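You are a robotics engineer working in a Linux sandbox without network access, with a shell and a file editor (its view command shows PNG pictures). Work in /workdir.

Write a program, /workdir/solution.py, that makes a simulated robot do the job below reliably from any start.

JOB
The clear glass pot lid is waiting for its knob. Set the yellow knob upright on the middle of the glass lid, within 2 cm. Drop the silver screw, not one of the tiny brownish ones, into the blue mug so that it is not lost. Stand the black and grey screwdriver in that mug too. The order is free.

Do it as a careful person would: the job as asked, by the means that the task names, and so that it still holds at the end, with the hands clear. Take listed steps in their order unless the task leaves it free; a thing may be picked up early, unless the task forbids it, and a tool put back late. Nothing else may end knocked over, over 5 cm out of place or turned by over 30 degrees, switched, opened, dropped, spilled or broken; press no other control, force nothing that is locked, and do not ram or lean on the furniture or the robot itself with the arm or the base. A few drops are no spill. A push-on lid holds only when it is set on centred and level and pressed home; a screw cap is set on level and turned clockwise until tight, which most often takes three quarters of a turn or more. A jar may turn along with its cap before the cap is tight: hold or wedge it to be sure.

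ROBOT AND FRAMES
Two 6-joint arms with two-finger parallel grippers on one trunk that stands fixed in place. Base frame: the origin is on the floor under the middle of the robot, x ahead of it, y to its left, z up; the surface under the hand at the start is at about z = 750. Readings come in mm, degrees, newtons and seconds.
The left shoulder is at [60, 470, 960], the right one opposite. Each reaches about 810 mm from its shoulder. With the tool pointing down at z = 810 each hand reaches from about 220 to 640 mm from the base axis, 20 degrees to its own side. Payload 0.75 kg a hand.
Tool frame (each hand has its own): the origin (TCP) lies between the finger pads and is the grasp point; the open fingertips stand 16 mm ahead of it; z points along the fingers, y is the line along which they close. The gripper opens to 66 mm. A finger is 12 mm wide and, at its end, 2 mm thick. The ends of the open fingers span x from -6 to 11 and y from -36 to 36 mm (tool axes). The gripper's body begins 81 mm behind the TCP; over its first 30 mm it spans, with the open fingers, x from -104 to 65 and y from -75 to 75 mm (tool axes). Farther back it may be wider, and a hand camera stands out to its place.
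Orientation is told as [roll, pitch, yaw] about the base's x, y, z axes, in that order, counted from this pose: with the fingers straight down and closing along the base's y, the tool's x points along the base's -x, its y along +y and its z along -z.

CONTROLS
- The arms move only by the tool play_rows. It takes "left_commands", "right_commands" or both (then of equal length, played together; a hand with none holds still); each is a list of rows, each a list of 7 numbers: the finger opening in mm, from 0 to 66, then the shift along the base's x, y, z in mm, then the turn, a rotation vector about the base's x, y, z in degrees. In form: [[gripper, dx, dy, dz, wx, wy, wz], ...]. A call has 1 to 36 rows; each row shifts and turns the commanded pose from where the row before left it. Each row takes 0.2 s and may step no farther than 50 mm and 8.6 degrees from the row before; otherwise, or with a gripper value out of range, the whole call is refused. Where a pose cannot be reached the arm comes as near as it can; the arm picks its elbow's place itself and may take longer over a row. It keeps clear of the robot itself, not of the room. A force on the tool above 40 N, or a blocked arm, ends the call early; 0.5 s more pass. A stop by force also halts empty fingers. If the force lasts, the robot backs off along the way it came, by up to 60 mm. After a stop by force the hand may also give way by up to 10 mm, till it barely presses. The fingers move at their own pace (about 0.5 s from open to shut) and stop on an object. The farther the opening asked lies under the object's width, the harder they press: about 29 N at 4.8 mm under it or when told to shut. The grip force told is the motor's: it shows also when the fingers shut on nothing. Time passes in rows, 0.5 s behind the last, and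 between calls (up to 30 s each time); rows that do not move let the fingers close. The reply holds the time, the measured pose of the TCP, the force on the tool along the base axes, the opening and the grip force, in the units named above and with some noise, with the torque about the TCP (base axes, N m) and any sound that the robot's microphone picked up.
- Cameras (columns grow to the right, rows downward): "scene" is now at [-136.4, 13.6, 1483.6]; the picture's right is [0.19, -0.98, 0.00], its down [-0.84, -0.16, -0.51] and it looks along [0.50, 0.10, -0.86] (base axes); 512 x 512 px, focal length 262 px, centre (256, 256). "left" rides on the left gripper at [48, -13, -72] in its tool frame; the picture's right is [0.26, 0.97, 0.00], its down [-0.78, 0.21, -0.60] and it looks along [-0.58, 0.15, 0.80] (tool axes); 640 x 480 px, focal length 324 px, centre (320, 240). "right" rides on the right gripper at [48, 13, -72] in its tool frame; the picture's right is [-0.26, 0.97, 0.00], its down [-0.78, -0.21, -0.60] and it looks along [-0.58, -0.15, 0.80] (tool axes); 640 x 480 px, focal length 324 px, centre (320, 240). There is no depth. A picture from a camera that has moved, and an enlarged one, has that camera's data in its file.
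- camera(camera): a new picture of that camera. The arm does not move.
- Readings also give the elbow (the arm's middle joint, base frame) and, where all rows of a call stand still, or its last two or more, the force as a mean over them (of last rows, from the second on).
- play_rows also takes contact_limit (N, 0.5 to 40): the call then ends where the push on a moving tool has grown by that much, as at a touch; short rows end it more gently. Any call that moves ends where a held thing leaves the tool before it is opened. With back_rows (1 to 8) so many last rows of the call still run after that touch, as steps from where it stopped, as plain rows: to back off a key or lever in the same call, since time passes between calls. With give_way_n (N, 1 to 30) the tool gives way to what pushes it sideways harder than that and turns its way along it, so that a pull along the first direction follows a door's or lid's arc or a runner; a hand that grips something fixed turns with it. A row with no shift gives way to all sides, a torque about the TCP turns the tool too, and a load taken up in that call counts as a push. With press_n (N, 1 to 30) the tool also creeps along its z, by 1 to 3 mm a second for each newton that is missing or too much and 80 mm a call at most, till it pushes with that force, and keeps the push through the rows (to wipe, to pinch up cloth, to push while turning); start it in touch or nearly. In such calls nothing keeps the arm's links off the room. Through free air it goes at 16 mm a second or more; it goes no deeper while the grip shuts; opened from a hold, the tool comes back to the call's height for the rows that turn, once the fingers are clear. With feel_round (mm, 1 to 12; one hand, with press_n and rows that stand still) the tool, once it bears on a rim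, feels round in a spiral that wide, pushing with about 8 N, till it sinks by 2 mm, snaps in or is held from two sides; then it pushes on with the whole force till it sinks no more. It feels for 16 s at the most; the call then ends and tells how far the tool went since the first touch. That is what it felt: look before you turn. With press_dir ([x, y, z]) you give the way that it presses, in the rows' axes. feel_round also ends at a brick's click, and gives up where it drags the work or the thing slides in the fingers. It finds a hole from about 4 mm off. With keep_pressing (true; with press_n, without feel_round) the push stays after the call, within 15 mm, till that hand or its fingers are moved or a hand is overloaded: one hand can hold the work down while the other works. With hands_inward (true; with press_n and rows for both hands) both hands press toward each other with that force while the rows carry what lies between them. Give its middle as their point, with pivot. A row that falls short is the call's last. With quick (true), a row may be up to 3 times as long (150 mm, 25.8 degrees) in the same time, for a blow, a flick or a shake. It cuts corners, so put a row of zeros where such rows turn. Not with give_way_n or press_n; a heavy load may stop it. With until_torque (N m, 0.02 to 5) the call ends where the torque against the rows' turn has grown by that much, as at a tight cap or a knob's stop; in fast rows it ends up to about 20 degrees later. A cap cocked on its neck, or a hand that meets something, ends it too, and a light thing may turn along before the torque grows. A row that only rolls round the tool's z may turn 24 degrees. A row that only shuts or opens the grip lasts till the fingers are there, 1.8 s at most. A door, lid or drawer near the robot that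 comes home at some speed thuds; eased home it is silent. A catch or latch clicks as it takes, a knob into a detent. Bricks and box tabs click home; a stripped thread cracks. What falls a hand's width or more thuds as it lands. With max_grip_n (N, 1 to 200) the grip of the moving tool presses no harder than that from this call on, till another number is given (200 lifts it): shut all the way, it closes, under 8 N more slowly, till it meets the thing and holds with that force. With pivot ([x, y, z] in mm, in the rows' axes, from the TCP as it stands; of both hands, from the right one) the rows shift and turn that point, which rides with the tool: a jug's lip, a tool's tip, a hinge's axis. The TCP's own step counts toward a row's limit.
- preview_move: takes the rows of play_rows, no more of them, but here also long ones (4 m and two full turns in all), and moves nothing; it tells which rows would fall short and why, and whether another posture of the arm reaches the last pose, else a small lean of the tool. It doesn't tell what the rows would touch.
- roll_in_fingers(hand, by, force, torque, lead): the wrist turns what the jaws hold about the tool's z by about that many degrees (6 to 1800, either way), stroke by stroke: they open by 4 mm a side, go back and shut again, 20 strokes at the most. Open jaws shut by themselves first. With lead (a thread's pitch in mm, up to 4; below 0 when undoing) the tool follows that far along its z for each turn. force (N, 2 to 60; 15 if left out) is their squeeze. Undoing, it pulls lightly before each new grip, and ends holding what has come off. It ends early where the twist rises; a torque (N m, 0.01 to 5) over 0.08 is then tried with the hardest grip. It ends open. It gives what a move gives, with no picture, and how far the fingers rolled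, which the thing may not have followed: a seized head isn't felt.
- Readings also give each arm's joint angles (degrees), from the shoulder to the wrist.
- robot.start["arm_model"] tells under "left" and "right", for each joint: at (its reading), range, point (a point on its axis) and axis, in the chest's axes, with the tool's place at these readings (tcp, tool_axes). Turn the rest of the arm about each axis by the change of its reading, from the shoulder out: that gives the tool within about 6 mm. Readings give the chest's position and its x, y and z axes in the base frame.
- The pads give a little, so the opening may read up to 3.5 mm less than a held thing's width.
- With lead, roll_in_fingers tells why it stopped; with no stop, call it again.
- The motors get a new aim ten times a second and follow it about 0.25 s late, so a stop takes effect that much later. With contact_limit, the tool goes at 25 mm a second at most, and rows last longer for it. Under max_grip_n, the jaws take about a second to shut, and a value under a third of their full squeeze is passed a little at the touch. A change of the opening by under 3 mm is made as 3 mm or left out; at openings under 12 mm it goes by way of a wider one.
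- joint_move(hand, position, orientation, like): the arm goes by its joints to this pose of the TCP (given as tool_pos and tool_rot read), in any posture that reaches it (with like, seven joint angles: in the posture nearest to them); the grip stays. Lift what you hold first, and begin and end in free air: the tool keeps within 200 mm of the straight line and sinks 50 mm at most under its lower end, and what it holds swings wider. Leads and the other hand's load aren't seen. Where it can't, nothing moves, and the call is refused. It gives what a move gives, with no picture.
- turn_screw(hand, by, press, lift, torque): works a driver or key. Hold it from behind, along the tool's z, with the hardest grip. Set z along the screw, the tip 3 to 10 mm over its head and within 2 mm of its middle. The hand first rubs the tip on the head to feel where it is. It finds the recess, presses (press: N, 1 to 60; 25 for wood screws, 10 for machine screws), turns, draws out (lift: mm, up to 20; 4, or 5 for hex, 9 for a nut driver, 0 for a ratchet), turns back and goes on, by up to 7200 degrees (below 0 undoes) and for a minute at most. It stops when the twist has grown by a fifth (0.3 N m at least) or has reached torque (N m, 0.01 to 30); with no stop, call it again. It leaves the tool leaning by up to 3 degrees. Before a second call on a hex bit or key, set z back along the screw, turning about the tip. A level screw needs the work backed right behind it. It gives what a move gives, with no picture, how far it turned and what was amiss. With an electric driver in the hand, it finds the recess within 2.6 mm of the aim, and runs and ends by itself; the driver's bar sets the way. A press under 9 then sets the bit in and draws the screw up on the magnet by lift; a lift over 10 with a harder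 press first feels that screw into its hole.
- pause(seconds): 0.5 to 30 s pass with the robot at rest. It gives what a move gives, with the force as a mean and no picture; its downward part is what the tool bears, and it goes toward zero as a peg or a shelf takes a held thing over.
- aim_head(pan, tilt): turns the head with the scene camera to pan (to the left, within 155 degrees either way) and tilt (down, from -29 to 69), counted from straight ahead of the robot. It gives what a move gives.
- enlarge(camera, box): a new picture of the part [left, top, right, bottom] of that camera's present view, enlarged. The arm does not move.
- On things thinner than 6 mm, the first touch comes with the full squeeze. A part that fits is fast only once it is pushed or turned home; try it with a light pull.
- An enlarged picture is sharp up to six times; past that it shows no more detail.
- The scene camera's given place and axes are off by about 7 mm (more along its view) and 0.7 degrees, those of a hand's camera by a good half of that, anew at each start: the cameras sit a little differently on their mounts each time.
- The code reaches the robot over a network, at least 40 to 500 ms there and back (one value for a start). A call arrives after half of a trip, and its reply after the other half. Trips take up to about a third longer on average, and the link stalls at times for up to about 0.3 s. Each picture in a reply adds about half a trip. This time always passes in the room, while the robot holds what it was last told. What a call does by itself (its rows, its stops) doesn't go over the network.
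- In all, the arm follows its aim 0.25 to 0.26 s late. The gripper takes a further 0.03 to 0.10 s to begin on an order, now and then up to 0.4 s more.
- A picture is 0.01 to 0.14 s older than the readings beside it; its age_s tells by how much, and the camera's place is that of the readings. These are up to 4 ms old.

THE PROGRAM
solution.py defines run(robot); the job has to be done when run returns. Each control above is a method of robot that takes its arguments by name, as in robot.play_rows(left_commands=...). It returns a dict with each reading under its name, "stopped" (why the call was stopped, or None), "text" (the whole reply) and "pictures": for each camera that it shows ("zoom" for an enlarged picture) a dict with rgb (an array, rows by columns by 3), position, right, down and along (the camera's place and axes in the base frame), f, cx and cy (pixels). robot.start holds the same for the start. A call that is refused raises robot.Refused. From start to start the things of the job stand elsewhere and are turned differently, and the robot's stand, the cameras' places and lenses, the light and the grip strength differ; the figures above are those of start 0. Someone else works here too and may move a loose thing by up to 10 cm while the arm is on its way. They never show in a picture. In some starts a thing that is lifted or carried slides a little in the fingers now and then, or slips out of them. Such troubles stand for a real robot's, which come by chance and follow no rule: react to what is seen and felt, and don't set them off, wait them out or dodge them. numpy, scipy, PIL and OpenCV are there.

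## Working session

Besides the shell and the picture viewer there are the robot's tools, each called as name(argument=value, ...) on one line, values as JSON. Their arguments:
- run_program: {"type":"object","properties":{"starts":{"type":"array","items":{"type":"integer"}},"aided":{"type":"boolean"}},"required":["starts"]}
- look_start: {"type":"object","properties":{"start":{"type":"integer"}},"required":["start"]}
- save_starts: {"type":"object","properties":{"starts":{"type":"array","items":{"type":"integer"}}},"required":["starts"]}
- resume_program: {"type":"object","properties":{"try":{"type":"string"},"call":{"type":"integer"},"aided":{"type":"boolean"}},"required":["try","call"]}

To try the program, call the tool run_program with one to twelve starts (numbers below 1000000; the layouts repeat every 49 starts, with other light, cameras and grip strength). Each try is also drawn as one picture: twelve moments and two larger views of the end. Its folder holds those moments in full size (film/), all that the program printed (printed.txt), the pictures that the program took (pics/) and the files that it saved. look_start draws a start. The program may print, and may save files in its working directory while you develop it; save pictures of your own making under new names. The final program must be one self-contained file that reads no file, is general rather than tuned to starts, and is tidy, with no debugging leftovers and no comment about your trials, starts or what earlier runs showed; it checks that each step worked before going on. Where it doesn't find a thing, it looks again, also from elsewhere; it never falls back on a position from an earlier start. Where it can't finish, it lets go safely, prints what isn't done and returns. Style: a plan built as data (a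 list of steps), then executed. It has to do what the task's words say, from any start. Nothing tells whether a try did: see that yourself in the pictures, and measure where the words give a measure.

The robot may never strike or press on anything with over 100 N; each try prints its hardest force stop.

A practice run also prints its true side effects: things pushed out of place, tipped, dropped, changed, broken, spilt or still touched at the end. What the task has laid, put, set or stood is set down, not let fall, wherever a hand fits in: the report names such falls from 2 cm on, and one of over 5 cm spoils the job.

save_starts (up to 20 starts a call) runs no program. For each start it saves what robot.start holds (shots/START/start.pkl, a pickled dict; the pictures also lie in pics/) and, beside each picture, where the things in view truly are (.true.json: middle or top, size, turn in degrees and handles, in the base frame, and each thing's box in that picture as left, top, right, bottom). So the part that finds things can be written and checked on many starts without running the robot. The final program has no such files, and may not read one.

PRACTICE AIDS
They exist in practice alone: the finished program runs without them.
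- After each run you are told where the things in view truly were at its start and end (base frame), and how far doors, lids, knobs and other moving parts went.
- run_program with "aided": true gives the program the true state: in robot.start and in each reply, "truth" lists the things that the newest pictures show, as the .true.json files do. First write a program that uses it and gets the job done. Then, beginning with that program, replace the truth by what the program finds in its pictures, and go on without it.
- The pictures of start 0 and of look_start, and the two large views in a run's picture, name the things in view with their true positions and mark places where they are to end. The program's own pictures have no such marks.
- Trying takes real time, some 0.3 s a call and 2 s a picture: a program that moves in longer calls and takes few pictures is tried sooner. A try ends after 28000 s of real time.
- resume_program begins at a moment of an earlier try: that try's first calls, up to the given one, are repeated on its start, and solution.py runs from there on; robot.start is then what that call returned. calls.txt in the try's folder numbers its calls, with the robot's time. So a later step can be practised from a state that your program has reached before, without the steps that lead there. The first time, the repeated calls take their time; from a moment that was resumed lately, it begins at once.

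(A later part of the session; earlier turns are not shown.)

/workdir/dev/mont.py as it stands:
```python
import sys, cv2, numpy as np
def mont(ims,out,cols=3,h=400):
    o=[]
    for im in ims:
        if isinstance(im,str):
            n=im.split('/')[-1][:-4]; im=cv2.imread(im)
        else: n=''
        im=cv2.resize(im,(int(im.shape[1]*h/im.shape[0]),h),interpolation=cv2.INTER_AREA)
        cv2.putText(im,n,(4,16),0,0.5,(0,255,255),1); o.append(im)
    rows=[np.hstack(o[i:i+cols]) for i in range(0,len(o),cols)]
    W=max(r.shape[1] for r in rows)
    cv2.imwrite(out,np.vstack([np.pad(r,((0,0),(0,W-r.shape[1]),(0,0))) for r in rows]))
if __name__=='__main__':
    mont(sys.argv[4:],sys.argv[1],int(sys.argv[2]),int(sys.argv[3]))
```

run_program(starts=[3013,3014,3015,3016,3017,3018,3019,3020,3021,3022,3023,3024])

```text
start 3013: the program ran to its end; ended at 270 s after 220 calls; force stops 0; side effects: none; picture: runs/061_start3013/film.png
truly, at the start (base frame, mm): lid knob middle [416.0, 330.0, 762.0], turned -179.0 degrees; glass lid middle [465.0, 181.0, 761.0], turned 84.0 degrees; silver screw middle [348.0, 101.0, 757.0], turned -177.0 degrees; mug middle [509.0, -181.0, 797.0], turned -30.0 degrees; cross-head screwdriver middle [350.0, -102.0, 762.0], turned 0.0 degrees; round base cover middle [641.0, -8.0, 848.0], turned -90.0 degrees; black screw middle [641.0, -8.0, 844.0], turned -90.0 degrees; electric pot middle [610.0, -9.0, 802.0], turned -90.0 degrees; pot switch middle [670.0, 73.0, 826.0], turned to -12.0 degrees (shut -12.0, open 12.0)
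truly, at the end (base frame, mm): lid knob middle [467.0, 180.0, 783.0], turned 154.0 degrees; glass lid middle [465.0, 181.0, 761.0], turned 84.0 degrees; mug middle [508.0, -181.0, 797.0], turned -30.0 degrees; cross-head screwdriver middle [496.0, -183.0, 869.0], turned -8.0 degrees; power bank middle [516.0, 579.0, 762.0], turned -85.0 degrees; microfibre cloth middle [596.0, -430.0, 772.0], its own corners [[626.0, -342.0, 753.0], [708.0, -510.0, 757.0], [566.0, -511.0, 759.0], [538.0, -350.0, 753.0]], 38% lying open; click pen middle [622.0, 480.0, 758.0], turned -104.0 degrees
truly, parts that move: pot switch turns from -12 (shut) to 12 (open) degrees: -12 at the start, -12 to -12 on the way, -12 at the end; power bank button slides from 0 (shut) to 1 (open) mm: -0 at the start, -0 to -0 on the way, -0 at the end; cook lever slides from 0 (shut) to 12 (open) mm: -0 at the start, -0 to -0 on the way, -0 at the end; lid latch turns from 0 (shut) to 60 (open) degrees: -0 at the start, -0 to -0 on the way, -0 at the end
Done: the knob stands on the middle of the lid
Done: the silver screw is in the mug
Done: the screwdriver stands in the mug

start 3014: the program ran to its end; ended at 484 s after 314 calls; force stops 0; side effects: none; picture: runs/061_start3014/film.png
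truly, at the start (base frame, mm): lid knob middle [349.0, 198.0, 762.0], turned 0.0 degrees; glass lid middle [588.0, 213.0, 761.0], turned -96.0 degrees; mug middle [544.0, -233.0, 797.0], turned 146.0 degrees; cross-head screwdriver middle [400.0, -152.0, 762.0], turned 0.0 degrees; round base cover middle [691.0, -58.0, 848.0], turned -90.0 degrees; electric pot middle [660.0, -59.0, 802.0], turned -90.0 degrees
truly, at the end (base frame, mm): lid knob middle [590.0, 212.0, 783.0], turned -31.0 degrees; glass lid middle [588.0, 213.0, 761.0], turned -96.0 degrees; mug middle [544.0, -233.0, 797.0], turned 146.0 degrees; cross-head screwdriver middle [571.0, -246.0, 869.0], turned -9.0 degrees; power bank middle [566.0, 529.0, 762.0], turned -85.0 degrees
truly, parts that move: power bank button slides from 0 (shut) to 1 (open) mm: -0 at the start, -0 to -0 on the way, -0 at the end; lid latch turns from 0 (shut) to 60 (open) degrees: -0 at the start, -0 to -0 on the way, -0 at the end; cook lever slides from 0 (shut) to 12 (open) mm: -0 at the start, -0 to -0 on the way, -0 at the end; rice cooker lid turns from 0 (shut) to 93 (open) degrees: -0 at the start, -0 to -0 on the way, -0 at the end
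Setback: the right arm was stopped: stopped in row 6 (right hand): the held thing left the tool; the commanded pose is now the measured one.
Setback: the load slipped out of the fingers.
Setback: the fingers missed the screwdriver.
Done: the knob stands on the middle of the lid
Done: the silver screw is in the mug
Done: the screwdriver stands in the mug

start 3015: the program ran to its end; ended at 405 s after 275 calls; force stops 0; side effects: none; picture: runs/061_start3015/film.png
truly, at the start (base frame, mm): lid knob middle [466.0, 413.0, 762.0], turned 78.0 degrees; glass lid middle [580.0, 229.0, 761.0], turned 1.0 degrees; mug middle [484.0, -190.0, 797.0], turned -91.0 degrees; cross-head screwdriver middle [400.0, -102.0, 762.0], turned 0.0 degrees; round base cover middle [691.0, -8.0, 848.0], turned -90.0 degrees; electric pot middle [660.0, -9.0, 802.0], turned -90.0 degrees; pot switch middle [720.0, 73.0, 826.0], turned to -12.0 degrees (shut -12.0, open 12.0)
truly, at the end (base frame, mm): lid knob middle [581.0, 227.0, 783.0], turned 147.0 degrees; glass lid middle [580.0, 229.0, 761.0], turned 1.0 degrees; silver screw middle [505.0, -152.0, 760.0], turned -83.0 degrees; mug middle [484.0, -190.0, 797.0], turned -91.0 degrees; cross-head screwdriver middle [495.0, -175.0, 869.0], turned -19.0 degrees; power bank middle [566.0, 580.0, 762.0], turned -85.0 degrees
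truly, parts that move: pot switch turns from -12 (shut) to 12 (open) degrees: -12 at the start, -12 to -12 on the way, -12 at the end; power bank button slides from 0 (shut) to 1 (open) mm: -0 at the start, -0 to -0 on the way, -0 at the end; cook lever slides from 0 (shut) to 12 (open) mm: -0 at the start, -0 to -0 on the way, -0 at the end; lid latch turns from 0 (shut) to 60 (open) degrees: -0 at the start, -0 to -0 on the way, -0 at the end
Done: the knob stands on the middle of the lid
Done: the silver screw is in the mug
Done: the screwdriver stands in the mug

start 3016: the program ran to its end; ended at 333 s after 234 calls; force stops 0; side effects: none; picture: runs/061_start3016/film.png
truly, at the start (base frame, mm): lid knob middle [345.0, 368.0, 762.0], turned -132.0 degrees; glass lid middle [370.0, 214.0, 761.0], turned 106.0 degrees; silver screw middle [388.0, -23.0, 757.0], turned -121.0 degrees; mug middle [460.0, -108.0, 797.0], turned -90.0 degrees; cross-head screwdriver middle [350.0, -102.0, 762.0], turned 0.0 degrees; click pen middle [622.0, 480.0, 758.0], turned -104.0 degrees; round base cover middle [641.0, -8.0, 848.0], turned -90.0 degrees; power bank middle [516.0, 579.0, 762.0], turned -85.0 degrees; electric pot middle [610.0, -9.0, 802.0], turned -90.0 degrees; power bank button middle [526.0, 637.0, 775.0], slid to -0.0 (shut 0.0, open 1.0)
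truly, at the end (base frame, mm): lid knob middle [373.0, 216.0, 783.0], turned -45.0 degrees; glass lid middle [370.0, 214.0, 761.0], turned 106.0 degrees; mug middle [460.0, -108.0, 797.0], turned -90.0 degrees; cross-head screwdriver middle [460.0, -60.0, 868.0], turned 1.0 degrees; power bank middle [516.0, 579.0, 762.0], turned -85.0 degrees; microfibre cloth middle [596.0, -430.0, 772.0], its own corners [[626.0, -342.0, 753.0], [708.0, -510.0, 757.0], [566.0, -511.0, 759.0], [538.0, -350.0, 753.0]], 38% lying open; click pen middle [622.0, 480.0, 758.0], turned -104.0 degrees
truly, parts that move: power bank button slides from 0 (shut) to 1 (open) mm: -0 at the start, -0 to -0 on the way, -0 at the end; pot switch turns from -12 (shut) to 12 (open) degrees: -12 at the start, -12 to -12 on the way, -12 at the end; pen button slides from 0 (shut) to 5 (open) mm: -0 at the start, -0 to -0 on the way, -0 at the end; cook lever slides from 0 (shut) to 12 (open) mm: -0 at the start, -0 to -0 on the way, -0 at the end
Setback: the knob is not where it was.
Done: the knob stands on the middle of the lid
Done: the silver screw is in the mug
Done: the screwdriver stands in the mug

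start 3017: the program ran to its end; ended at 407 s after 294 calls; force stops 0; side effects: none; picture: runs/061_start3017/film.png
truly, at the start (base frame, mm): lid knob middle [230.0, 403.0, 762.0], turned 60.0 degrees; glass lid middle [507.0, 231.0, 761.0], turned 138.0 degrees; silver screw middle [300.0, 126.0, 757.0], turned 22.0 degrees; mug middle [499.0, -185.0, 797.0], turned -81.0 degrees; cross-head screwdriver middle [300.0, -102.0, 762.0], turned 0.0 degrees; round base cover middle [591.0, -8.0, 848.0], turned -90.0 degrees; black screw middle [591.0, -8.0, 844.0], turned -90.0 degrees; electric pot middle [560.0, -9.0, 802.0], turned -90.0 degrees; pot switch middle [620.0, 73.0, 826.0], turned to -12.0 degrees (shut -12.0, open 12.0); lid latch middle [763.0, -159.0, 922.0], turned to -0.0 degrees (shut 0.0, open 60.0)
truly, at the end (base frame, mm): lid knob middle [505.0, 230.0, 783.0], turned 154.0 degrees; glass lid middle [507.0, 231.0, 761.0], turned 138.0 degrees; silver screw middle [517.0, -158.0, 760.0], turned -65.0 degrees; mug middle [499.0, -185.0, 797.0], turned -81.0 degrees; cross-head screwdriver middle [499.0, -164.0, 869.0], turned -48.0 degrees; power bank middle [466.0, 579.0, 762.0], turned -85.0 degrees; microfibre cloth middle [546.0, -430.0, 772.0], its own corners [[576.0, -342.0, 753.0], [658.0, -510.0, 757.0], [516.0, -511.0, 759.0], [488.0, -350.0, 753.0]], 38% lying open; click pen middle [572.0, 480.0, 758.0], turned -104.0 degrees
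truly, parts that move: pot switch turns from -12 (shut) to 12 (open) degrees: -12 at the start, -12 to -12 on the way, -12 at the end; lid latch turns from 0 (shut) to 60 (open) degrees: -0 at the start, -0 to -0 on the way, -0 at the end; power bank button slides from 0 (shut) to 1 (open) mm: -0 at the start, -0 to -0 on the way, -0 at the end; pen button slides from 0 (shut) to 5 (open) mm: -0 at the start, -0 to -0 on the way, -0 at the end; rice cooker lid turns from 0 (shut) to 93 (open) degrees: -0 at the start, -0 to -0 on the way, -0 at the end; cook lever slides from 0 (shut) to 12 (open) mm: -0 at the start, -0 to -0 on the way, -0 at the end
Done: the knob stands on the middle of the lid
Done: the silver screw is in the mug
Done: the screwdriver stands in the mug

start 3018: the program ran to its end; ended at 437 s after 297 calls; force stops 0; side effects: none; picture: runs/061_start3018/film.png
truly, at the start (base frame, mm): lid knob middle [474.0, 378.0, 762.0], turned -55.0 degrees; glass lid middle [622.0, 163.0, 761.0], turned 23.0 degrees; mug middle [571.0, -238.0, 797.0], turned -85.0 degrees; cross-head screwdriver middle [400.0, -152.0, 762.0], turned 0.0 degrees; power bank middle [566.0, 530.0, 762.0], turned -85.0 degrees; click pen middle [672.0, 430.0, 758.0], turned -104.0 degrees
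truly, at the end (base frame, mm): lid knob middle [628.0, 154.0, 783.0], turned -27.0 degrees; glass lid middle [622.0, 163.0, 761.0], turned 23.0 degrees; silver screw middle [593.0, -208.0, 760.0], turned -55.0 degrees; mug middle [571.0, -238.0, 797.0], turned -85.0 degrees; cross-head screwdriver middle [567.0, -227.0, 869.0], turned -14.0 degrees; power bank middle [566.0, 530.0, 762.0], turned -85.0 degrees
truly, parts that move: power bank button slides from 0 (shut) to 1 (open) mm: -0 at the start, -0 to -0 on the way, -0 at the end; pen button slides from 0 (shut) to 5 (open) mm: -0 at the start, -0 to -0 on the way, -0 at the end; pot switch turns from -12 (shut) to 12 (open) degrees: -12 at the start, -12 to -12 on the way, -12 at the end; cook lever slides from 0 (shut) to 12 (open) mm: -0 at the start, -0 to -0 on the way, -0 at the end; lid latch turns from 0 (shut) to 60 (open) degrees: -0 at the start, -0 to -0 on the way, -0 at the end; rice cooker lid turns from 0 (shut) to 93 (open) degrees: -0 at the start, -0 to -0 on the way, -0 at the end
Setback: the screw is not where it was.
Done: the knob stands on the middle of the lid
Done: the silver screw is in the mug
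Done: the screwdriver stands in the mug

start 3019: the program ran to its end; ended at 391 s after 293 calls; force stops 0; side effects: none; picture: runs/061_start3019/film.png
truly, at the start (base frame, mm): lid knob middle [376.0, 353.0, 762.0], turned -36.0 degrees; glass lid middle [589.0, 210.0, 761.0], turned 115.0 degrees; silver screw middle [443.0, 181.0, 757.0], turned 57.0 degrees; mug middle [585.0, -227.0, 797.0], turned -65.0 degrees; cross-head screwdriver middle [400.0, -152.0, 762.0], turned 0.0 degrees
truly, at the end (base frame, mm): lid knob middle [591.0, 210.0, 783.0], turned -32.0 degrees; glass lid middle [589.0, 210.0, 761.0], turned 115.0 degrees; silver screw middle [582.0, -214.0, 760.0], turned -23.0 degrees; mug middle [585.0, -227.0, 797.0], turned -65.0 degrees; cross-head screwdriver middle [564.0, -215.0, 869.0], turned -13.0 degrees; power bank middle [566.0, 529.0, 762.0], turned -85.0 degrees
truly, parts that move: power bank button slides from 0 (shut) to 1 (open) mm: -0 at the start, -0 to -0 on the way, -0 at the end; pen button slides from 0 (shut) to 5 (open) mm: -0 at the start, -0 to -0 on the way, -0 at the end; pot switch turns from -12 (shut) to 12 (open) degrees: -12 at the start, -12 to -12 on the way, -12 at the end; cook lever slides from 0 (shut) to 12 (open) mm: -0 at the start, -0 to -0 on the way, -0 at the end; rice cooker lid turns from 0 (shut) to 93 (open) degrees: -0 at the start, -0 to -0 on the way, -0 at the end; lid latch turns from 0 (shut) to 60 (open) degrees: -0 at the start, -0 to -0 on the way, -0 at the end
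Done: the knob stands on the middle of the lid
Done: the silver screw is in the mug
Done: the screwdriver stands in the mug

start 3020: the program ran to its end; ended at 368 s after 298 calls; force stops 0; side effects: none; picture: runs/061_start3020/film.png
truly, at the start (base frame, mm): lid knob middle [307.0, 434.0, 762.0], turned 16.0 degrees; glass lid middle [544.0, 200.0, 761.0], turned 172.0 degrees; silver screw middle [341.0, 137.0, 757.0], turned 68.0 degrees; mug middle [511.0, -224.0, 797.0], turned -117.0 degrees; cross-head screwdriver middle [350.0, -102.0, 762.0], turned 0.0 degrees; round base cover middle [641.0, -8.0, 848.0], turned -90.0 degrees; electric pot middle [610.0, -9.0, 802.0], turned -90.0 degrees; pot switch middle [670.0, 73.0, 826.0], turned to -12.0 degrees (shut -12.0, open 12.0)
truly, at the end (base frame, mm): lid knob middle [543.0, 205.0, 783.0], turned 152.0 degrees; glass lid middle [544.0, 200.0, 761.0], turned 172.0 degrees; silver screw middle [525.0, -211.0, 761.0], turned -39.0 degrees; mug middle [511.0, -224.0, 797.0], turned -117.0 degrees; cross-head screwdriver middle [494.0, -226.0, 873.0], turned -10.0 degrees; power bank middle [516.0, 580.0, 762.0], turned -85.0 degrees; microfibre cloth middle [596.0, -430.0, 772.0], its own corners [[626.0, -342.0, 753.0], [708.0, -510.0, 757.0], [566.0, -510.0, 759.0], [538.0, -350.0, 753.0]], 38% lying open; click pen middle [622.0, 480.0, 758.0], turned -104.0 degrees
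truly, parts that move: pot switch turns from -12 (shut) to 12 (open) degrees: -12 at the start, -12 to -12 on the way, -12 at the end; power bank button slides from 0 (shut) to 1 (open) mm: -0 at the start, -0 to -0 on the way, -0 at the end; pen button slides from 0 (shut) to 5 (open) mm: -0 at the start, -0 to -0 on the way, -0 at the end; cook lever slides from 0 (shut) to 12 (open) mm: -0 at the start, -0 to -0 on the way, -0 at the end; rice cooker lid turns from 0 (shut) to 93 (open) degrees: -0 at the start, -0 to -0 on the way, -0 at the end; lid latch turns from 0 (shut) to 60 (open) degrees: -0 at the start, -0 to -0 on the way, -0 at the end
Setback: the knob is not where it was.
Done: the knob stands on the middle of the lid
Done: the silver screw is in the mug
Done: the screwdriver stands in the mug

start 3021: the program ran to its end; ended at 396 s after 308 calls; force stops 0; side effects: none; picture: runs/061_start3021/film.png
truly, at the start (base frame, mm): lid knob middle [337.0, 410.0, 762.0], turned 45.0 degrees; glass lid middle [450.0, 230.0, 761.0], turned 112.0 degrees; silver screw middle [504.0, 92.0, 757.0], turned -164.0 degrees; mug middle [592.0, -198.0, 797.0], turned -26.0 degrees; cross-head screwdriver middle [400.0, -102.0, 762.0], turned 0.0 degrees; round base cover middle [691.0, -8.0, 848.0], turned -90.0 degrees; electric pot middle [660.0, -9.0, 802.0], turned -90.0 degrees; pot switch middle [720.0, 73.0, 826.0], turned to -12.0 degrees (shut -12.0, open 12.0)
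truly, at the end (base frame, mm): lid knob middle [452.0, 224.0, 783.0], turned -36.0 degrees; glass lid middle [450.0, 230.0, 761.0], turned 112.0 degrees; silver screw middle [578.0, -189.0, 760.0], turned 134.0 degrees; mug middle [592.0, -198.0, 797.0], turned -26.0 degrees; cross-head screwdriver middle [599.0, -166.0, 871.0], turned -48.0 degrees; power bank middle [566.0, 579.0, 762.0], turned -85.0 degrees
truly, parts that move: pot switch turns from -12 (shut) to 12 (open) degrees: -12 at the start, -12 to -12 on the way, -12 at the end; power bank button slides from 0 (shut) to 1 (open) mm: -0 at the start, -0 to -0 on the way, -0 at the end; pen button slides from 0 (shut) to 5 (open) mm: -0 at the start, -0 to -0 on the way, -0 at the end; cook lever slides from 0 (shut) to 12 (open) mm: -0 at the start, -0 to -0 on the way, -0 at the end; rice cooker lid turns from 0 (shut) to 93 (open) degrees: -0 at the start, -0 to -0 on the way, -0 at the end; lid latch turns from 0 (shut) to 60 (open) degrees: -0 at the start, -0 to -0 on the way, -0 at the end
Setback: the right arm was stopped: stopped in row 7 (right hand): the held thing left the tool; the commanded pose is now the measured one.
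Setback: the load slipped out of the fingers.
Done: the knob stands on the middle of the lid
Done: the silver screw is in the mug
Done: the screwdriver stands in the mug

start 3022: the program ran to its end; ended at 317 s after 215 calls; force stops 0; side effects: none; picture: runs/061_start3022/film.png
truly, at the start (base frame, mm): lid knob middle [391.0, 470.0, 762.0], turned -70.0 degrees; glass lid middle [570.0, 230.0, 761.0], turned -39.0 degrees; silver screw middle [417.0, -7.0, 757.0], turned -47.0 degrees; mug middle [543.0, -183.0, 797.0], turned -75.0 degrees; cross-head screwdriver middle [350.0, -102.0, 762.0], turned 0.0 degrees; round base cover middle [641.0, -8.0, 848.0], turned -90.0 degrees
truly, at the end (base frame, mm): lid knob middle [575.0, 228.0, 783.0], turned -28.0 degrees; glass lid middle [570.0, 230.0, 761.0], turned -39.0 degrees; mug middle [544.0, -184.0, 797.0], turned -74.0 degrees; cross-head screwdriver middle [535.0, -168.0, 869.0], turned -53.0 degrees; power bank middle [516.0, 579.0, 762.0], turned -85.0 degrees; microfibre cloth middle [596.0, -430.0, 772.0], its own corners [[626.0, -342.0, 753.0], [708.0, -510.0, 757.0], [566.0, -511.0, 759.0], [538.0, -350.0, 753.0]], 38% lying open; click pen middle [622.0, 480.0, 758.0], turned -104.0 degrees
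truly, parts that move: power bank button slides from 0 (shut) to 1 (open) mm: -0 at the start, -0 to -0 on the way, -0 at the end; pen button slides from 0 (shut) to 5 (open) mm: -0 at the start, -0 to -0 on the way, -0 at the end; rice cooker lid turns from 0 (shut) to 93 (open) degrees: -0 at the start, -0 to -0 on the way, -0 at the end; lid latch turns from 0 (shut) to 60 (open) degrees: -0 at the start, -0 to -0 on the way, -0 at the end; cook lever slides from 0 (shut) to 12 (open) mm: -0 at the start, -0 to -0 on the way, -0 at the end
Done: the knob stands on the middle of the lid
Done: the silver screw is in the mug
Done: the screwdriver stands in the mug

start 3023: the program ran to its end; ended at 400 s after 307 calls; force stops 0; side effects: none; picture: runs/061_start3023/film.png
truly, at the start (base frame, mm): lid knob middle [327.0, 445.0, 762.0], turned 99.0 degrees; glass lid middle [497.0, 233.0, 761.0], turned -85.0 degrees; silver screw middle [387.0, 170.0, 757.0], turned 8.0 degrees; mug middle [509.0, -152.0, 797.0], turned -108.0 degrees; cross-head screwdriver middle [350.0, -52.0, 762.0], turned 0.0 degrees; round base cover middle [641.0, 42.0, 848.0], turned -90.0 degrees; click pen middle [622.0, 530.0, 758.0], turned -104.0 degrees; power bank middle [516.0, 629.0, 762.0], turned -85.0 degrees
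truly, at the end (base frame, mm): lid knob middle [498.0, 232.0, 783.0], turned 151.0 degrees; glass lid middle [497.0, 233.0, 761.0], turned -85.0 degrees; silver screw middle [516.0, -134.0, 760.0], turned -52.0 degrees; mug middle [509.0, -152.0, 797.0], turned -107.0 degrees; cross-head screwdriver middle [534.0, -114.0, 871.0], turned -23.0 degrees; power bank middle [516.0, 629.0, 762.0], turned -85.0 degrees; microfibre cloth middle [596.0, -380.0, 772.0], its own corners [[626.0, -292.0, 753.0], [708.0, -460.0, 757.0], [566.0, -461.0, 759.0], [538.0, -300.0, 753.0]], 38% lying open; click pen middle [622.0, 530.0, 758.0], turned -104.0 degrees
truly, parts that move: power bank button slides from 0 (shut) to 1 (open) mm: -0 at the start, -0 to -0 on the way, -0 at the end; pot switch turns from -12 (shut) to 12 (open) degrees: -12 at the start, -12 to -12 on the way, -12 at the end; cook lever slides from 0 (shut) to 12 (open) mm: -0 at the start, -0 to -0 on the way, -0 at the end; rice cooker lid turns from 0 (shut) to 93 (open) degrees: -0 at the start, -0 to -0 on the way, -0 at the end; lid latch turns from 0 (shut) to 60 (open) degrees: -0 at the start, -0 to -0 on the way, -0 at the end
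Setback: the knob is not where it was.
Done: the knob stands on the middle of the lid
Done: the silver screw is in the mug
Done: the screwdriver stands in the mug

start 3024: the program ran to its end; ended at 311 s after 246 calls; force stops 0; side effects: none; picture: runs/061_start3024/film.png
truly, at the start (base frame, mm): lid knob middle [304.0, 375.0, 762.0], turned -57.0 degrees; glass lid middle [633.0, 192.0, 761.0], turned 177.0 degrees; mug middle [490.0, -233.0, 797.0], turned -169.0 degrees; cross-head screwdriver middle [350.0, -152.0, 762.0], turned 0.0 degrees; round base cover middle [641.0, -58.0, 848.0], turned -90.0 degrees; black screw middle [641.0, -58.0, 844.0], turned -90.0 degrees; electric pot middle [610.0, -59.0, 802.0], turned -90.0 degrees; click pen middle [622.0, 430.0, 758.0], turned -104.0 degrees; power bank middle [516.0, 530.0, 762.0], turned -85.0 degrees
truly, at the end (base frame, mm): lid knob middle [639.0, 187.0, 783.0], turned -27.0 degrees; glass lid middle [633.0, 192.0, 761.0], turned 177.0 degrees; mug middle [492.0, -233.0, 797.0], turned -170.0 degrees; cross-head screwdriver middle [497.0, -235.0, 869.0], turned -45.0 degrees; power bank middle [516.0, 530.0, 762.0], turned -85.0 degrees; microfibre cloth middle [596.0, -480.0, 772.0], its own corners [[626.0, -392.0, 753.0], [708.0, -560.0, 757.0], [566.0, -560.0, 759.0], [538.0, -400.0, 753.0]], 38% lying open; click pen middle [622.0, 430.0, 758.0], turned -104.0 degrees
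truly, parts that move: power bank button slides from 0 (shut) to 1 (open) mm: -0 at the start, -0 to -0 on the way, -0 at the end; pen button slides from 0 (shut) to 5 (open) mm: -0 at the start, -0 to -0 on the way, -0 at the end; pot switch turns from -12 (shut) to 12 (open) degrees: -12 at the start, -12 to -12 on the way, -12 at the end; cook lever slides from 0 (shut) to 12 (open) mm: -0 at the start, -0 to -0 on the way, -0 at the end; lid latch turns from 0 (shut) to 60 (open) degrees: -0 at the start, -0 to -0 on the way, -0 at the end; rice cooker lid turns from 0 (shut) to 93 (open) degrees: -0 at the start, -0 to -0 on the way, -0 at the end
Setback: the screw is not where it was.
Done: the knob stands on the middle of the lid
Done: the silver screw is in the mug
Done: the screwdriver stands in the mug
```

```bash
cd /workdir && cat dev/inmug.py | head -40; python3 dev/inmug.py 061_start3013 061_start3014 061_start3016 061_start3022 061_start3024
```

```text
import sys,glob,json; sys.path.insert(0,'/workdir/dev')
from mont import mont
import cv2,numpy as np
ims=[]
for run in sys.argv[1:]:
    fs=sorted(glob.glob(f'/workdir/runs/{run}/pics/*.png'),key=lambda f:int(f.split('/')[-1].split('_')[0]))
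    kinds=['z' if 'zoom' in f else 'h' for f in fs]
    # a hand picture from high over the mug, last of its group before a survey
    c=[]
    for i,f in enumerate(fs[:-1]):
        if kinds[i]=='h' and kinds[i+1]=='z':
            j=json.load(open(f[:-4]+'.json'))
            if j['along'][2]<-0.9 and j['position'][1]<30 and j['position'][2]>925: c.append(f)
    for f in c[-1:]:
        im=np.uint8(np.clip(cv2.imread(f)[:300,150:490]*1.5,0,255)); cv2.putText(im,run[9:]+' '+f.split('/')[-1][:-4],(4,292),0,.6,(0,255,255),2); ims.append(im)
mont(ims,'/workdir/view/a.png',min(len(ims),5),300)
```

View /workdir/view/a.png

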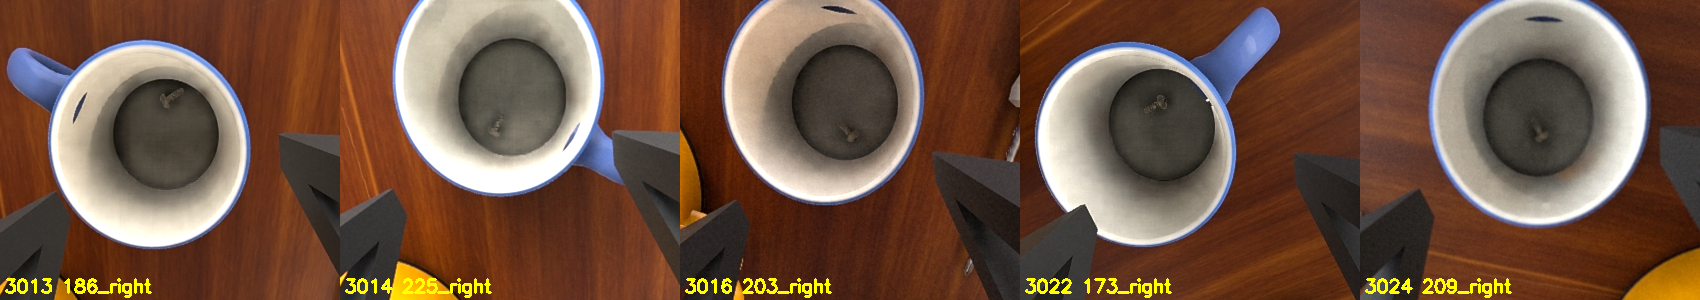

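run_program(starts=[3025,3026,3027,3028,3029,3030,3031,3032,3033,3034,3035,3036])

```text
start 3025: the program ran to its end; ended at 363 s after 223 calls; force stops 0; side effects: none; picture: runs/062_start3025/film.png
truly, at the start (base frame, mm): lid knob middle [435.0, 365.0, 762.0], turned 121.0 degrees; glass lid middle [517.0, 157.0, 761.0], turned 88.0 degrees; silver screw middle [307.0, 100.0, 757.0], turned -122.0 degrees; mug middle [460.0, -158.0, 797.0], turned -90.0 degrees; cross-head screwdriver middle [350.0, -152.0, 762.0], turned 0.0 degrees; round base cover middle [641.0, -58.0, 848.0], turned -90.0 degrees; electric pot middle [610.0, -59.0, 802.0], turned -90.0 degrees
truly, at the end (base frame, mm): lid knob middle [521.0, 151.0, 783.0], turned 154.0 degrees; glass lid middle [517.0, 157.0, 761.0], turned 88.0 degrees; mug middle [460.0, -158.0, 797.0], turned -90.0 degrees; cross-head screwdriver middle [459.0, -170.0, 869.0], turned 7.0 degrees; power bank middle [516.0, 529.0, 762.0], turned -85.0 degrees; microfibre cloth middle [596.0, -480.0, 772.0], its own corners [[626.0, -392.0, 753.0], [708.0, -560.0, 757.0], [566.0, -561.0, 759.0], [538.0, -400.0, 753.0]], 38% lying open; click pen middle [622.0, 430.0, 758.0], turned -104.0 degrees
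truly, parts that move: power bank button slides from 0 (shut) to 1 (open) mm: -0 at the start, -0 to -0 on the way, -0 at the end; pen button slides from 0 (shut) to 5 (open) mm: -0 at the start, -0 to -0 on the way, -0 at the end; pot switch turns from -12 (shut) to 12 (open) degrees: -12 at the start, -12 to -12 on the way, -12 at the end; cook lever slides from 0 (shut) to 12 (open) mm: -0 at the start, -0 to -0 on the way, -0 at the end; lid latch turns from 0 (shut) to 60 (open) degrees: -0 at the start, -0 to -0 on the way, -0 at the end
Done: the knob stands on the middle of the lid
Done: the silver screw is in the mug
Done: the screwdriver stands in the mug

start 3026: the program ran to its end; ended at 646 s after 465 calls; force stops 0; side effects: none; picture: runs/062_start3026/film.png
truly, at the start (base frame, mm): lid knob middle [371.0, 298.0, 762.0], turned -177.0 degrees; glass lid middle [591.0, 188.0, 761.0], turned -62.0 degrees; silver screw middle [379.0, 89.0, 757.0], turned 108.0 degrees; mug middle [481.0, -211.0, 797.0], turned -178.0 degrees; cross-head screwdriver middle [350.0, -152.0, 762.0], turned 0.0 degrees; round base cover middle [641.0, -58.0, 848.0], turned -90.0 degrees
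truly, at the end (base frame, mm): lid knob middle [589.0, 186.0, 783.0], turned 152.0 degrees; glass lid middle [591.0, 188.0, 761.0], turned -62.0 degrees; mug middle [481.0, -211.0, 797.0], turned -178.0 degrees; cross-head screwdriver middle [511.0, -183.0, 864.0], turned -10.0 degrees; power bank middle [516.0, 529.0, 762.0], turned -85.0 degrees; microfibre cloth middle [596.0, -480.0, 772.0], its own corners [[626.0, -392.0, 753.0], [708.0, -560.0, 757.0], [566.0, -561.0, 759.0], [538.0, -400.0, 753.0]], 38% lying open; click pen middle [622.0, 430.0, 758.0], turned -104.0 degrees
truly, parts that move: power bank button slides from 0 (shut) to 1 (open) mm: -0 at the start, -0 to -0 on the way, -0 at the end; cook lever slides from 0 (shut) to 12 (open) mm: -0 at the start, -0 to -0 on the way, -0 at the end; rice cooker lid turns from 0 (shut) to 93 (open) degrees: -0 at the start, -0 to -0 on the way, -0 at the end; lid latch turns from 0 (shut) to 60 (open) degrees: -0 at the start, -0 to -0 on the way, -0 at the end
Setback: the screw is not where it was.
Setback: the screwdriver and the mug are not both in view.
Setback: the screwdriver and the mug are not both in view.
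Setback: the screwdriver and the mug are not both in view.
Setback: the screwdriver and the mug are not both in view.
Setback: the screwdriver and the mug are not both in view.
Done: the knob stands on the middle of the lid
Done: the silver screw is in the mug
Done: the screwdriver stands in the mug

start 3027: the program ran to its end; ended at 424 s after 290 calls; force stops 0; side effects: none; picture: runs/062_start3027/film.png
truly, at the start (base frame, mm): lid knob middle [395.0, 354.0, 762.0], turned 89.0 degrees; glass lid middle [621.0, 190.0, 761.0], turned 15.0 degrees; silver screw middle [444.0, 55.0, 757.0], turned -108.0 degrees; mug middle [577.0, -210.0, 797.0], turned 15.0 degrees; cross-head screwdriver middle [400.0, -102.0, 762.0], turned 0.0 degrees; round base cover middle [691.0, -8.0, 848.0], turned -90.0 degrees
truly, at the end (base frame, mm): lid knob middle [628.0, 185.0, 783.0], turned 151.0 degrees; glass lid middle [621.0, 190.0, 761.0], turned 15.0 degrees; silver screw middle [564.0, -215.0, 761.0], turned 149.0 degrees; mug middle [577.0, -210.0, 797.0], turned 15.0 degrees; cross-head screwdriver middle [577.0, -187.0, 872.0], turned -35.0 degrees; power bank middle [566.0, 579.0, 762.0], turned -85.0 degrees
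truly, parts that move: power bank button slides from 0 (shut) to 1 (open) mm: -0 at the start, -0 to -0 on the way, -0 at the end; pot switch turns from -12 (shut) to 12 (open) degrees: -12 at the start, -12 to -12 on the way, -12 at the end; cook lever slides from 0 (shut) to 12 (open) mm: -0 at the start, -0 to -0 on the way, -0 at the end; lid latch turns from 0 (shut) to 60 (open) degrees: -0 at the start, -0 to -0 on the way, -0 at the end; rice cooker lid turns from 0 (shut) to 93 (open) degrees: -0 at the start, -0 to -0 on the way, -0 at the end
Done: the knob stands on the middle of the lid
Done: the silver screw is in the mug
Done: the screwdriver stands in the mug

start 3028: the program ran to its end; ended at 366 s after 274 calls; force stops 0; side effects: none; picture: runs/062_start3028/film.png
truly, at the start (base frame, mm): lid knob middle [404.0, 323.0, 762.0], turned 22.0 degrees; glass lid middle [603.0, 237.0, 761.0], turned -49.0 degrees; silver screw middle [407.0, 137.0, 757.0], turned 44.0 degrees; mug middle [510.0, -108.0, 797.0], turned -90.0 degrees; cross-head screwdriver middle [400.0, -102.0, 762.0], turned 0.0 degrees
truly, at the end (base frame, mm): lid knob middle [608.0, 232.0, 783.0], turned -32.0 degrees; glass lid middle [603.0, 237.0, 761.0], turned -49.0 degrees; silver screw middle [511.0, -97.0, 760.0], turned -32.0 degrees; mug middle [510.0, -108.0, 797.0], turned -90.0 degrees; cross-head screwdriver middle [511.0, -58.0, 869.0], turned -7.0 degrees; power bank middle [566.0, 579.0, 762.0], turned -85.0 degrees
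truly, parts that move: power bank button slides from 0 (shut) to 1 (open) mm: -0 at the start, -0 to -0 on the way, -0 at the end; cook lever slides from 0 (shut) to 12 (open) mm: -0 at the start, -0 to -0 on the way, -0 at the end; pot switch turns from -12 (shut) to 12 (open) degrees: -12 at the start, -12 to -12 on the way, -12 at the end; lid latch turns from 0 (shut) to 60 (open) degrees: -0 at the start, -0 to -0 on the way, -0 at the end
Done: the knob stands on the middle of the lid
Done: the silver screw is in the mug
Done: the screwdriver stands in the mug

start 3029: the program ran to its end; ended at 317 s after 208 calls; force stops 0; side effects: none; picture: runs/062_start3029/film.png
truly, at the start (base frame, mm): lid knob middle [488.0, 291.0, 762.0], turned -5.0 degrees; glass lid middle [640.0, 162.0, 761.0], turned 125.0 degrees; silver screw middle [364.0, 88.0, 757.0], turned -179.0 degrees; mug middle [494.0, -250.0, 797.0], turned -159.0 degrees; cross-head screwdriver middle [400.0, -152.0, 762.0], turned 0.0 degrees
truly, at the end (base frame, mm): lid knob middle [646.0, 160.0, 783.0], turned -32.0 degrees; glass lid middle [640.0, 162.0, 761.0], turned 125.0 degrees; mug middle [494.0, -250.0, 797.0], turned -159.0 degrees; cross-head screwdriver middle [524.0, -250.0, 869.0], turned -11.0 degrees; power bank middle [566.0, 530.0, 762.0], turned -85.0 degrees
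truly, parts that move: power bank button slides from 0 (shut) to 1 (open) mm: -0 at the start, -0 to -0 on the way, -0 at the end; pot switch turns from -12 (shut) to 12 (open) degrees: -12 at the start, -12 to -12 on the way, -12 at the end; cook lever slides from 0 (shut) to 12 (open) mm: -0 at the start, -0 to -0 on the way, -0 at the end; lid latch turns from 0 (shut) to 60 (open) degrees: -0 at the start, -0 to -0 on the way, -0 at the end
Done: the knob stands on the middle of the lid
Done: the silver screw is in the mug
Done: the screwdriver stands in the mug

start 3030: the program ran to its end; ended at 374 s after 229 calls; force stops 0; side effects: none; picture: runs/062_start3030/film.png
truly, at the start (base frame, mm): lid knob middle [323.0, 344.0, 762.0], turned 98.0 degrees; glass lid middle [556.0, 191.0, 761.0], turned 29.0 degrees; silver screw middle [326.0, -18.0, 757.0], turned 48.0 degrees; mug middle [472.0, -284.0, 797.0], turned -110.0 degrees; cross-head screwdriver middle [350.0, -152.0, 762.0], turned 0.0 degrees; round base cover middle [641.0, -58.0, 848.0], turned -90.0 degrees; electric pot middle [610.0, -59.0, 802.0], turned -90.0 degrees; pot switch middle [670.0, 23.0, 826.0], turned to -12.0 degrees (shut -12.0, open 12.0)
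truly, at the end (base frame, mm): lid knob middle [555.0, 193.0, 783.0], turned 148.0 degrees; glass lid middle [556.0, 191.0, 761.0], turned 28.0 degrees; mug middle [472.0, -284.0, 797.0], turned -110.0 degrees; cross-head screwdriver middle [489.0, -236.0, 870.0], turned -11.0 degrees; power bank middle [516.0, 530.0, 762.0], turned -85.0 degrees; microfibre cloth middle [596.0, -480.0, 772.0], its own corners [[626.0, -392.0, 753.0], [708.0, -560.0, 757.0], [566.0, -560.0, 759.0], [538.0, -400.0, 753.0]], 38% lying open; click pen middle [622.0, 430.0, 758.0], turned -104.0 degrees
truly, parts that move: pot switch turns from -12 (shut) to 12 (open) degrees: -12 at the start, -12 to -12 on the way, -12 at the end; power bank button slides from 0 (shut) to 1 (open) mm: -0 at the start, -0 to -0 on the way, -0 at the end; cook lever slides from 0 (shut) to 12 (open) mm: -0 at the start, -0 to -0 on the way, -0 at the end; lid latch turns from 0 (shut) to 60 (open) degrees: -0 at the start, -0 to -0 on the way, -0 at the end; rice cooker lid turns from 0 (shut) to 93 (open) degrees: -0 at the start, -0 to -0 on the way, -0 at the end
Done: the knob stands on the middle of the lid
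Done: the silver screw is in the mug
Done: the screwdriver stands in the mug

start 3031: the program ran to its end; ended at 338 s after 253 calls; force stops 0; side effects: none; picture: runs/062_start3031/film.png
truly, at the start (base frame, mm): lid knob middle [346.0, 407.0, 762.0], turned 166.0 degrees; glass lid middle [588.0, 238.0, 761.0], turned 152.0 degrees; silver screw middle [442.0, 0.0, 757.0], turned 144.0 degrees; mug middle [479.0, -192.0, 797.0], turned -22.0 degrees; cross-head screwdriver middle [350.0, -102.0, 762.0], turned 0.0 degrees; round base cover middle [641.0, -8.0, 848.0], turned -90.0 degrees; black screw middle [641.0, -8.0, 844.0], turned -90.0 degrees; electric pot middle [610.0, -9.0, 802.0], turned -90.0 degrees; pot switch middle [670.0, 73.0, 826.0], turned to -12.0 degrees (shut -12.0, open 12.0)
truly, at the end (base frame, mm): lid knob middle [588.0, 241.0, 783.0], turned -27.0 degrees; glass lid middle [588.0, 238.0, 761.0], turned 152.0 degrees; mug middle [479.0, -192.0, 797.0], turned -22.0 degrees; cross-head screwdriver middle [491.0, -171.0, 871.0], turned -4.0 degrees; power bank middle [516.0, 580.0, 762.0], turned -85.0 degrees; microfibre cloth middle [596.0, -430.0, 772.0], its own corners [[626.0, -342.0, 753.0], [708.0, -510.0, 757.0], [566.0, -510.0, 759.0], [538.0, -350.0, 753.0]], 38% lying open; click pen middle [622.0, 480.0, 758.0], turned -104.0 degrees
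truly, parts that move: pot switch turns from -12 (shut) to 12 (open) degrees: -12 at the start, -12 to -12 on the way, -12 at the end; power bank button slides from 0 (shut) to 1 (open) mm: -0 at the start, -0 to -0 on the way, -0 at the end; lid latch turns from 0 (shut) to 60 (open) degrees: -0 at the start, -0 to -0 on the way, -0 at the end; cook lever slides from 0 (shut) to 12 (open) mm: -0 at the start, -0 to -0 on the way, -0 at the end
Setback: the knob is not where it was.
Done: the knob stands on the middle of the lid
Done: the silver screw is in the mug
Done: the screwdriver stands in the mug

start 3032: the program ran to its end; ended at 418 s after 301 calls; force stops 0; side effects: none; picture: runs/062_start3032/film.png
truly, at the start (base frame, mm): lid knob middle [307.0, 311.0, 762.0], turned -174.0 degrees; glass lid middle [527.0, 303.0, 761.0], turned -53.0 degrees; silver screw middle [436.0, 168.0, 757.0], turned -149.0 degrees; mug middle [569.0, -127.0, 797.0], turned 6.0 degrees; cross-head screwdriver middle [350.0, -52.0, 762.0], turned 0.0 degrees; round base cover middle [641.0, 42.0, 848.0], turned -90.0 degrees; electric pot middle [610.0, 41.0, 802.0], turned -90.0 degrees
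truly, at the end (base frame, mm): lid knob middle [528.0, 302.0, 783.0], turned 164.0 degrees; glass lid middle [527.0, 303.0, 761.0], turned -53.0 degrees; silver screw middle [571.0, -119.0, 760.0], turned 158.0 degrees; mug middle [569.0, -127.0, 797.0], turned 6.0 degrees; cross-head screwdriver middle [566.0, -102.0, 866.0], turned -24.0 degrees; power bank middle [516.0, 629.0, 762.0], turned -85.0 degrees; microfibre cloth middle [596.0, -380.0, 772.0], its own corners [[626.0, -292.0, 753.0], [708.0, -460.0, 757.0], [566.0, -461.0, 759.0], [538.0, -300.0, 753.0]], 38% lying open; click pen middle [622.0, 530.0, 758.0], turned -104.0 degrees
truly, parts that move: power bank button slides from 0 (shut) to 1 (open) mm: -0 at the start, -0 to -0 on the way, -0 at the end; pot switch turns from -12 (shut) to 12 (open) degrees: -12 at the start, -12 to -12 on the way, -12 at the end; rice cooker lid turns from 0 (shut) to 93 (open) degrees: -0 at the start, -0 to -0 on the way, -0 at the end; cook lever slides from 0 (shut) to 12 (open) mm: -0 at the start, -0 to -0 on the way, -0 at the end; lid latch turns from 0 (shut) to 60 (open) degrees: -0 at the start, -0 to -0 on the way, -0 at the end
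Setback: the screw is not where it was.
Done: the knob stands on the middle of the lid
Done: the silver screw is in the mug
Done: the screwdriver stands in the mug

start 3033: the program ran to its end; ended at 292 s after 232 calls; force stops 0; side effects: none; picture: runs/062_start3033/film.png
truly, at the start (base frame, mm): lid knob middle [329.0, 445.0, 762.0], turned -32.0 degrees; glass lid middle [407.0, 264.0, 761.0], turned 140.0 degrees; silver screw middle [420.0, 12.0, 757.0], turned 109.0 degrees; mug middle [470.0, -208.0, 797.0], turned -10.0 degrees; cross-head screwdriver middle [350.0, -102.0, 762.0], turned 0.0 degrees; round base cover middle [641.0, -8.0, 848.0], turned -90.0 degrees; electric pot middle [610.0, -9.0, 802.0], turned -90.0 degrees; pot switch middle [670.0, 73.0, 826.0], turned to -12.0 degrees (shut -12.0, open 12.0)
truly, at the end (base frame, mm): lid knob middle [407.0, 263.0, 783.0], turned 148.0 degrees; glass lid middle [407.0, 264.0, 761.0], turned 140.0 degrees; mug middle [470.0, -208.0, 797.0], turned -10.0 degrees; cross-head screwdriver middle [464.0, -177.0, 866.0], turned -24.0 degrees; power bank middle [516.0, 579.0, 762.0], turned -85.0 degrees; microfibre cloth middle [596.0, -430.0, 772.0], its own corners [[626.0, -342.0, 753.0], [708.0, -510.0, 757.0], [566.0, -511.0, 759.0], [538.0, -350.0, 753.0]], 38% lying open; click pen middle [622.0, 480.0, 758.0], turned -104.0 degrees
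truly, parts that move: pot switch turns from -12 (shut) to 12 (open) degrees: -12 at the start, -12 to -12 on the way, -12 at the end; power bank button slides from 0 (shut) to 1 (open) mm: -0 at the start, -0 to -0 on the way, -0 at the end
Setback: the knob is not where it was.
Done: the knob stands on the middle of the lid
Done: the silver screw is in the mug
Done: the screwdriver stands in the mug

start 3034: the program ran to its end; ended at 381 s after 226 calls; force stops 0; side effects: none; picture: runs/062_start3034/film.png
truly, at the start (base frame, mm): lid knob middle [278.0, 444.0, 762.0], turned 15.0 degrees; glass lid middle [392.0, 289.0, 761.0], turned 97.0 degrees; silver screw middle [326.0, 92.0, 757.0], turned 104.0 degrees; mug middle [410.0, -58.0, 797.0], turned -90.0 degrees; cross-head screwdriver middle [300.0, -52.0, 762.0], turned 0.0 degrees; round base cover middle [591.0, 42.0, 848.0], turned -90.0 degrees; black screw middle [591.0, 42.0, 844.0], turned -90.0 degrees; electric pot middle [560.0, 41.0, 802.0], turned -90.0 degrees; power bank middle [466.0, 629.0, 762.0], turned -85.0 degrees; click pen middle [572.0, 530.0, 758.0], turned -104.0 degrees; lid latch middle [763.0, -109.0, 922.0], turned to -0.0 degrees (shut 0.0, open 60.0)
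truly, at the end (base frame, mm): lid knob middle [394.0, 289.0, 783.0], turned -27.0 degrees; glass lid middle [392.0, 289.0, 761.0], turned 97.0 degrees; silver screw middle [403.0, -33.0, 760.0], turned -112.0 degrees; mug middle [410.0, -58.0, 797.0], turned -90.0 degrees; cross-head screwdriver middle [437.0, -49.0, 869.0], turned 75.0 degrees; power bank middle [466.0, 629.0, 762.0], turned -85.0 degrees; microfibre cloth middle [546.0, -380.0, 772.0], its own corners [[576.0, -292.0, 753.0], [658.0, -460.0, 757.0], [516.0, -461.0, 759.0], [488.0, -300.0, 753.0]], 38% lying open; click pen middle [572.0, 530.0, 758.0], turned -104.0 degrees
truly, parts that move: lid latch turns from 0 (shut) to 60 (open) degrees: -0 at the start, -0 to -0 on the way, -0 at the end; pot switch turns from -12 (shut) to 12 (open) degrees: -12 at the start, -12 to -12 on the way, -12 at the end; pen button slides from 0 (shut) to 5 (open) mm: -0 at the start, -0 to -0 on the way, -0 at the end; power bank button slides from 0 (shut) to 1 (open) mm: -0 at the start, -0 to -0 on the way, -0 at the end
Done: the knob stands on the middle of the lid
Done: the silver screw is in the mug
Done: the screwdriver stands in the mug

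start 3035: the program ran to its end; ended at 318 s after 225 calls; force stops 0; side effects: none; picture: runs/062_start3035/film.png
truly, at the start (base frame, mm): lid knob middle [465.0, 261.0, 762.0], turned 55.0 degrees; glass lid middle [623.0, 315.0, 761.0], turned 94.0 degrees; mug middle [433.0, 22.0, 797.0], turned 81.0 degrees; cross-head screwdriver middle [350.0, -52.0, 762.0], turned 0.0 degrees; round base cover middle [641.0, 42.0, 848.0], turned -90.0 degrees; electric pot middle [610.0, 41.0, 802.0], turned -90.0 degrees
truly, at the end (base frame, mm): lid knob middle [631.0, 310.0, 783.0], turned -14.0 degrees; glass lid middle [623.0, 315.0, 761.0], turned 94.0 degrees; silver screw middle [437.0, -4.0, 761.0], turned 60.0 degrees; mug middle [433.0, 22.0, 797.0], turned 81.0 degrees; cross-head screwdriver middle [417.0, 32.0, 869.0], turned 8.0 degrees; power bank middle [516.0, 629.0, 762.0], turned -85.0 degrees; microfibre cloth middle [596.0, -380.0, 772.0], its own corners [[626.0, -292.0, 753.0], [708.0, -460.0, 757.0], [566.0, -461.0, 759.0], [538.0, -300.0, 753.0]], 38% lying open; click pen middle [622.0, 530.0, 758.0], turned -104.0 degrees
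truly, parts that move: power bank button slides from 0 (shut) to 1 (open) mm: -0 at the start, -0 to -0 on the way, -0 at the end; pot switch turns from -12 (shut) to 12 (open) degrees: -12 at the start, -12 to -12 on the way, -12 at the end
Setback: the screw is not where it was.
Done: the knob stands on the middle of the lid
Done: the silver screw is in the mug
Done: the screwdriver stands in the mug

start 3036: the program ran to its end; ended at 359 s after 283 calls; force stops 0; side effects: none; picture: runs/062_start3036/film.png
truly, at the start (base frame, mm): lid knob middle [274.0, 278.0, 762.0], turned -126.0 degrees; glass lid middle [438.0, 304.0, 761.0], turned 0.0 degrees; silver screw middle [452.0, 178.0, 757.0], turned -171.0 degrees; mug middle [457.0, -126.0, 797.0], turned -163.0 degrees; cross-head screwdriver middle [300.0, -52.0, 762.0], turned 0.0 degrees; round base cover middle [591.0, 42.0, 848.0], turned -90.0 degrees; black screw middle [591.0, 42.0, 844.0], turned -90.0 degrees; electric pot middle [560.0, 41.0, 802.0], turned -90.0 degrees; lid latch middle [763.0, -109.0, 922.0], turned to -0.0 degrees (shut 0.0, open 60.0); click pen middle [572.0, 530.0, 758.0], turned -104.0 degrees
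truly, at the end (base frame, mm): lid knob middle [444.0, 305.0, 783.0], turned -31.0 degrees; glass lid middle [438.0, 304.0, 761.0], turned 0.0 degrees; silver screw middle [478.0, -118.0, 763.0], turned 136.0 degrees; mug middle [457.0, -126.0, 797.0], turned -163.0 degrees; cross-head screwdriver middle [473.0, -89.0, 874.0], turned -27.0 degrees; power bank middle [466.0, 629.0, 762.0], turned -85.0 degrees; microfibre cloth middle [546.0, -380.0, 772.0], its own corners [[576.0, -292.0, 753.0], [658.0, -460.0, 757.0], [516.0, -461.0, 759.0], [488.0, -300.0, 753.0]], 38% lying open; click pen middle [572.0, 530.0, 758.0], turned -104.0 degrees
truly, parts that move: lid latch turns from 0 (shut) to 60 (open) degrees: -0 at the start, -0 to -0 on the way, -0 at the end; power bank button slides from 0 (shut) to 1 (open) mm: -0 at the start, -0 to -0 on the way, -0 at the end; pot switch turns from -12 (shut) to 12 (open) degrees: -12 at the start, -12 to -12 on the way, -12 at the end; pen button slides from 0 (shut) to 5 (open) mm: -0 at the start, -0 to -0 on the way, -0 at the end; rice cooker lid turns from 0 (shut) to 93 (open) degrees: -0 at the start, -0 to -0 on the way, -0 at the end; cook lever slides from 0 (shut) to 12 (open) mm: -0 at the start, -0 to -0 on the way, -0 at the end
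Done: the knob stands on the middle of the lid
Done: the silver screw is in the mug
Done: the screwdriver stands in the mug
```

run_program(starts=[3037])

```text
start 3037: the program ran to its end; ended at 414 s after 301 calls; force stops 0; side effects: none; picture: runs/063_start3037/film.png
truly, at the start (base frame, mm): lid knob middle [270.0, 281.0, 762.0], turned -174.0 degrees; glass lid middle [432.0, 281.0, 761.0], turned 63.0 degrees; silver screw middle [404.0, 70.0, 757.0], turned -1.0 degrees; mug middle [473.0, -236.0, 797.0], turned 31.0 degrees; cross-head screwdriver middle [350.0, -152.0, 762.0], turned 0.0 degrees; round base cover middle [641.0, -58.0, 848.0], turned -90.0 degrees; electric pot middle [610.0, -59.0, 802.0], turned -90.0 degrees; click pen middle [622.0, 430.0, 758.0], turned -104.0 degrees; power bank middle [516.0, 530.0, 762.0], turned -85.0 degrees
truly, at the end (base frame, mm): lid knob middle [434.0, 277.0, 783.0], turned 147.0 degrees; glass lid middle [432.0, 281.0, 761.0], turned 63.0 degrees; silver screw middle [453.0, -237.0, 760.0], turned -53.0 degrees; mug middle [473.0, -236.0, 797.0], turned 31.0 degrees; cross-head screwdriver middle [465.0, -216.0, 867.0], turned -9.0 degrees; power bank middle [516.0, 530.0, 762.0], turned -85.0 degrees; microfibre cloth middle [596.0, -480.0, 772.0], its own corners [[626.0, -392.0, 753.0], [708.0, -560.0, 757.0], [566.0, -560.0, 759.0], [538.0, -400.0, 753.0]], 38% lying open; click pen middle [622.0, 430.0, 758.0], turned -104.0 degrees
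truly, parts that move: power bank button slides from 0 (shut) to 1 (open) mm: -0 at the start, -0 to -0 on the way, -0 at the end; pen button slides from 0 (shut) to 5 (open) mm: -0 at the start, -0 to -0 on the way, -0 at the end; pot switch turns from -12 (shut) to 12 (open) degrees: -12 at the start, -12 to -12 on the way, -12 at the end; lid latch turns from 0 (shut) to 60 (open) degrees: -0 at the start, -0 to -0 on the way, -0 at the end; cook lever slides from 0 (shut) to 12 (open) mm: -0 at the start, -0 to -0 on the way, -0 at the end
Setback: the knob is not where it was.
Done: the knob stands on the middle of the lid
Done: the silver screw is in the mug
Done: the screwdriver stands in the mug
```

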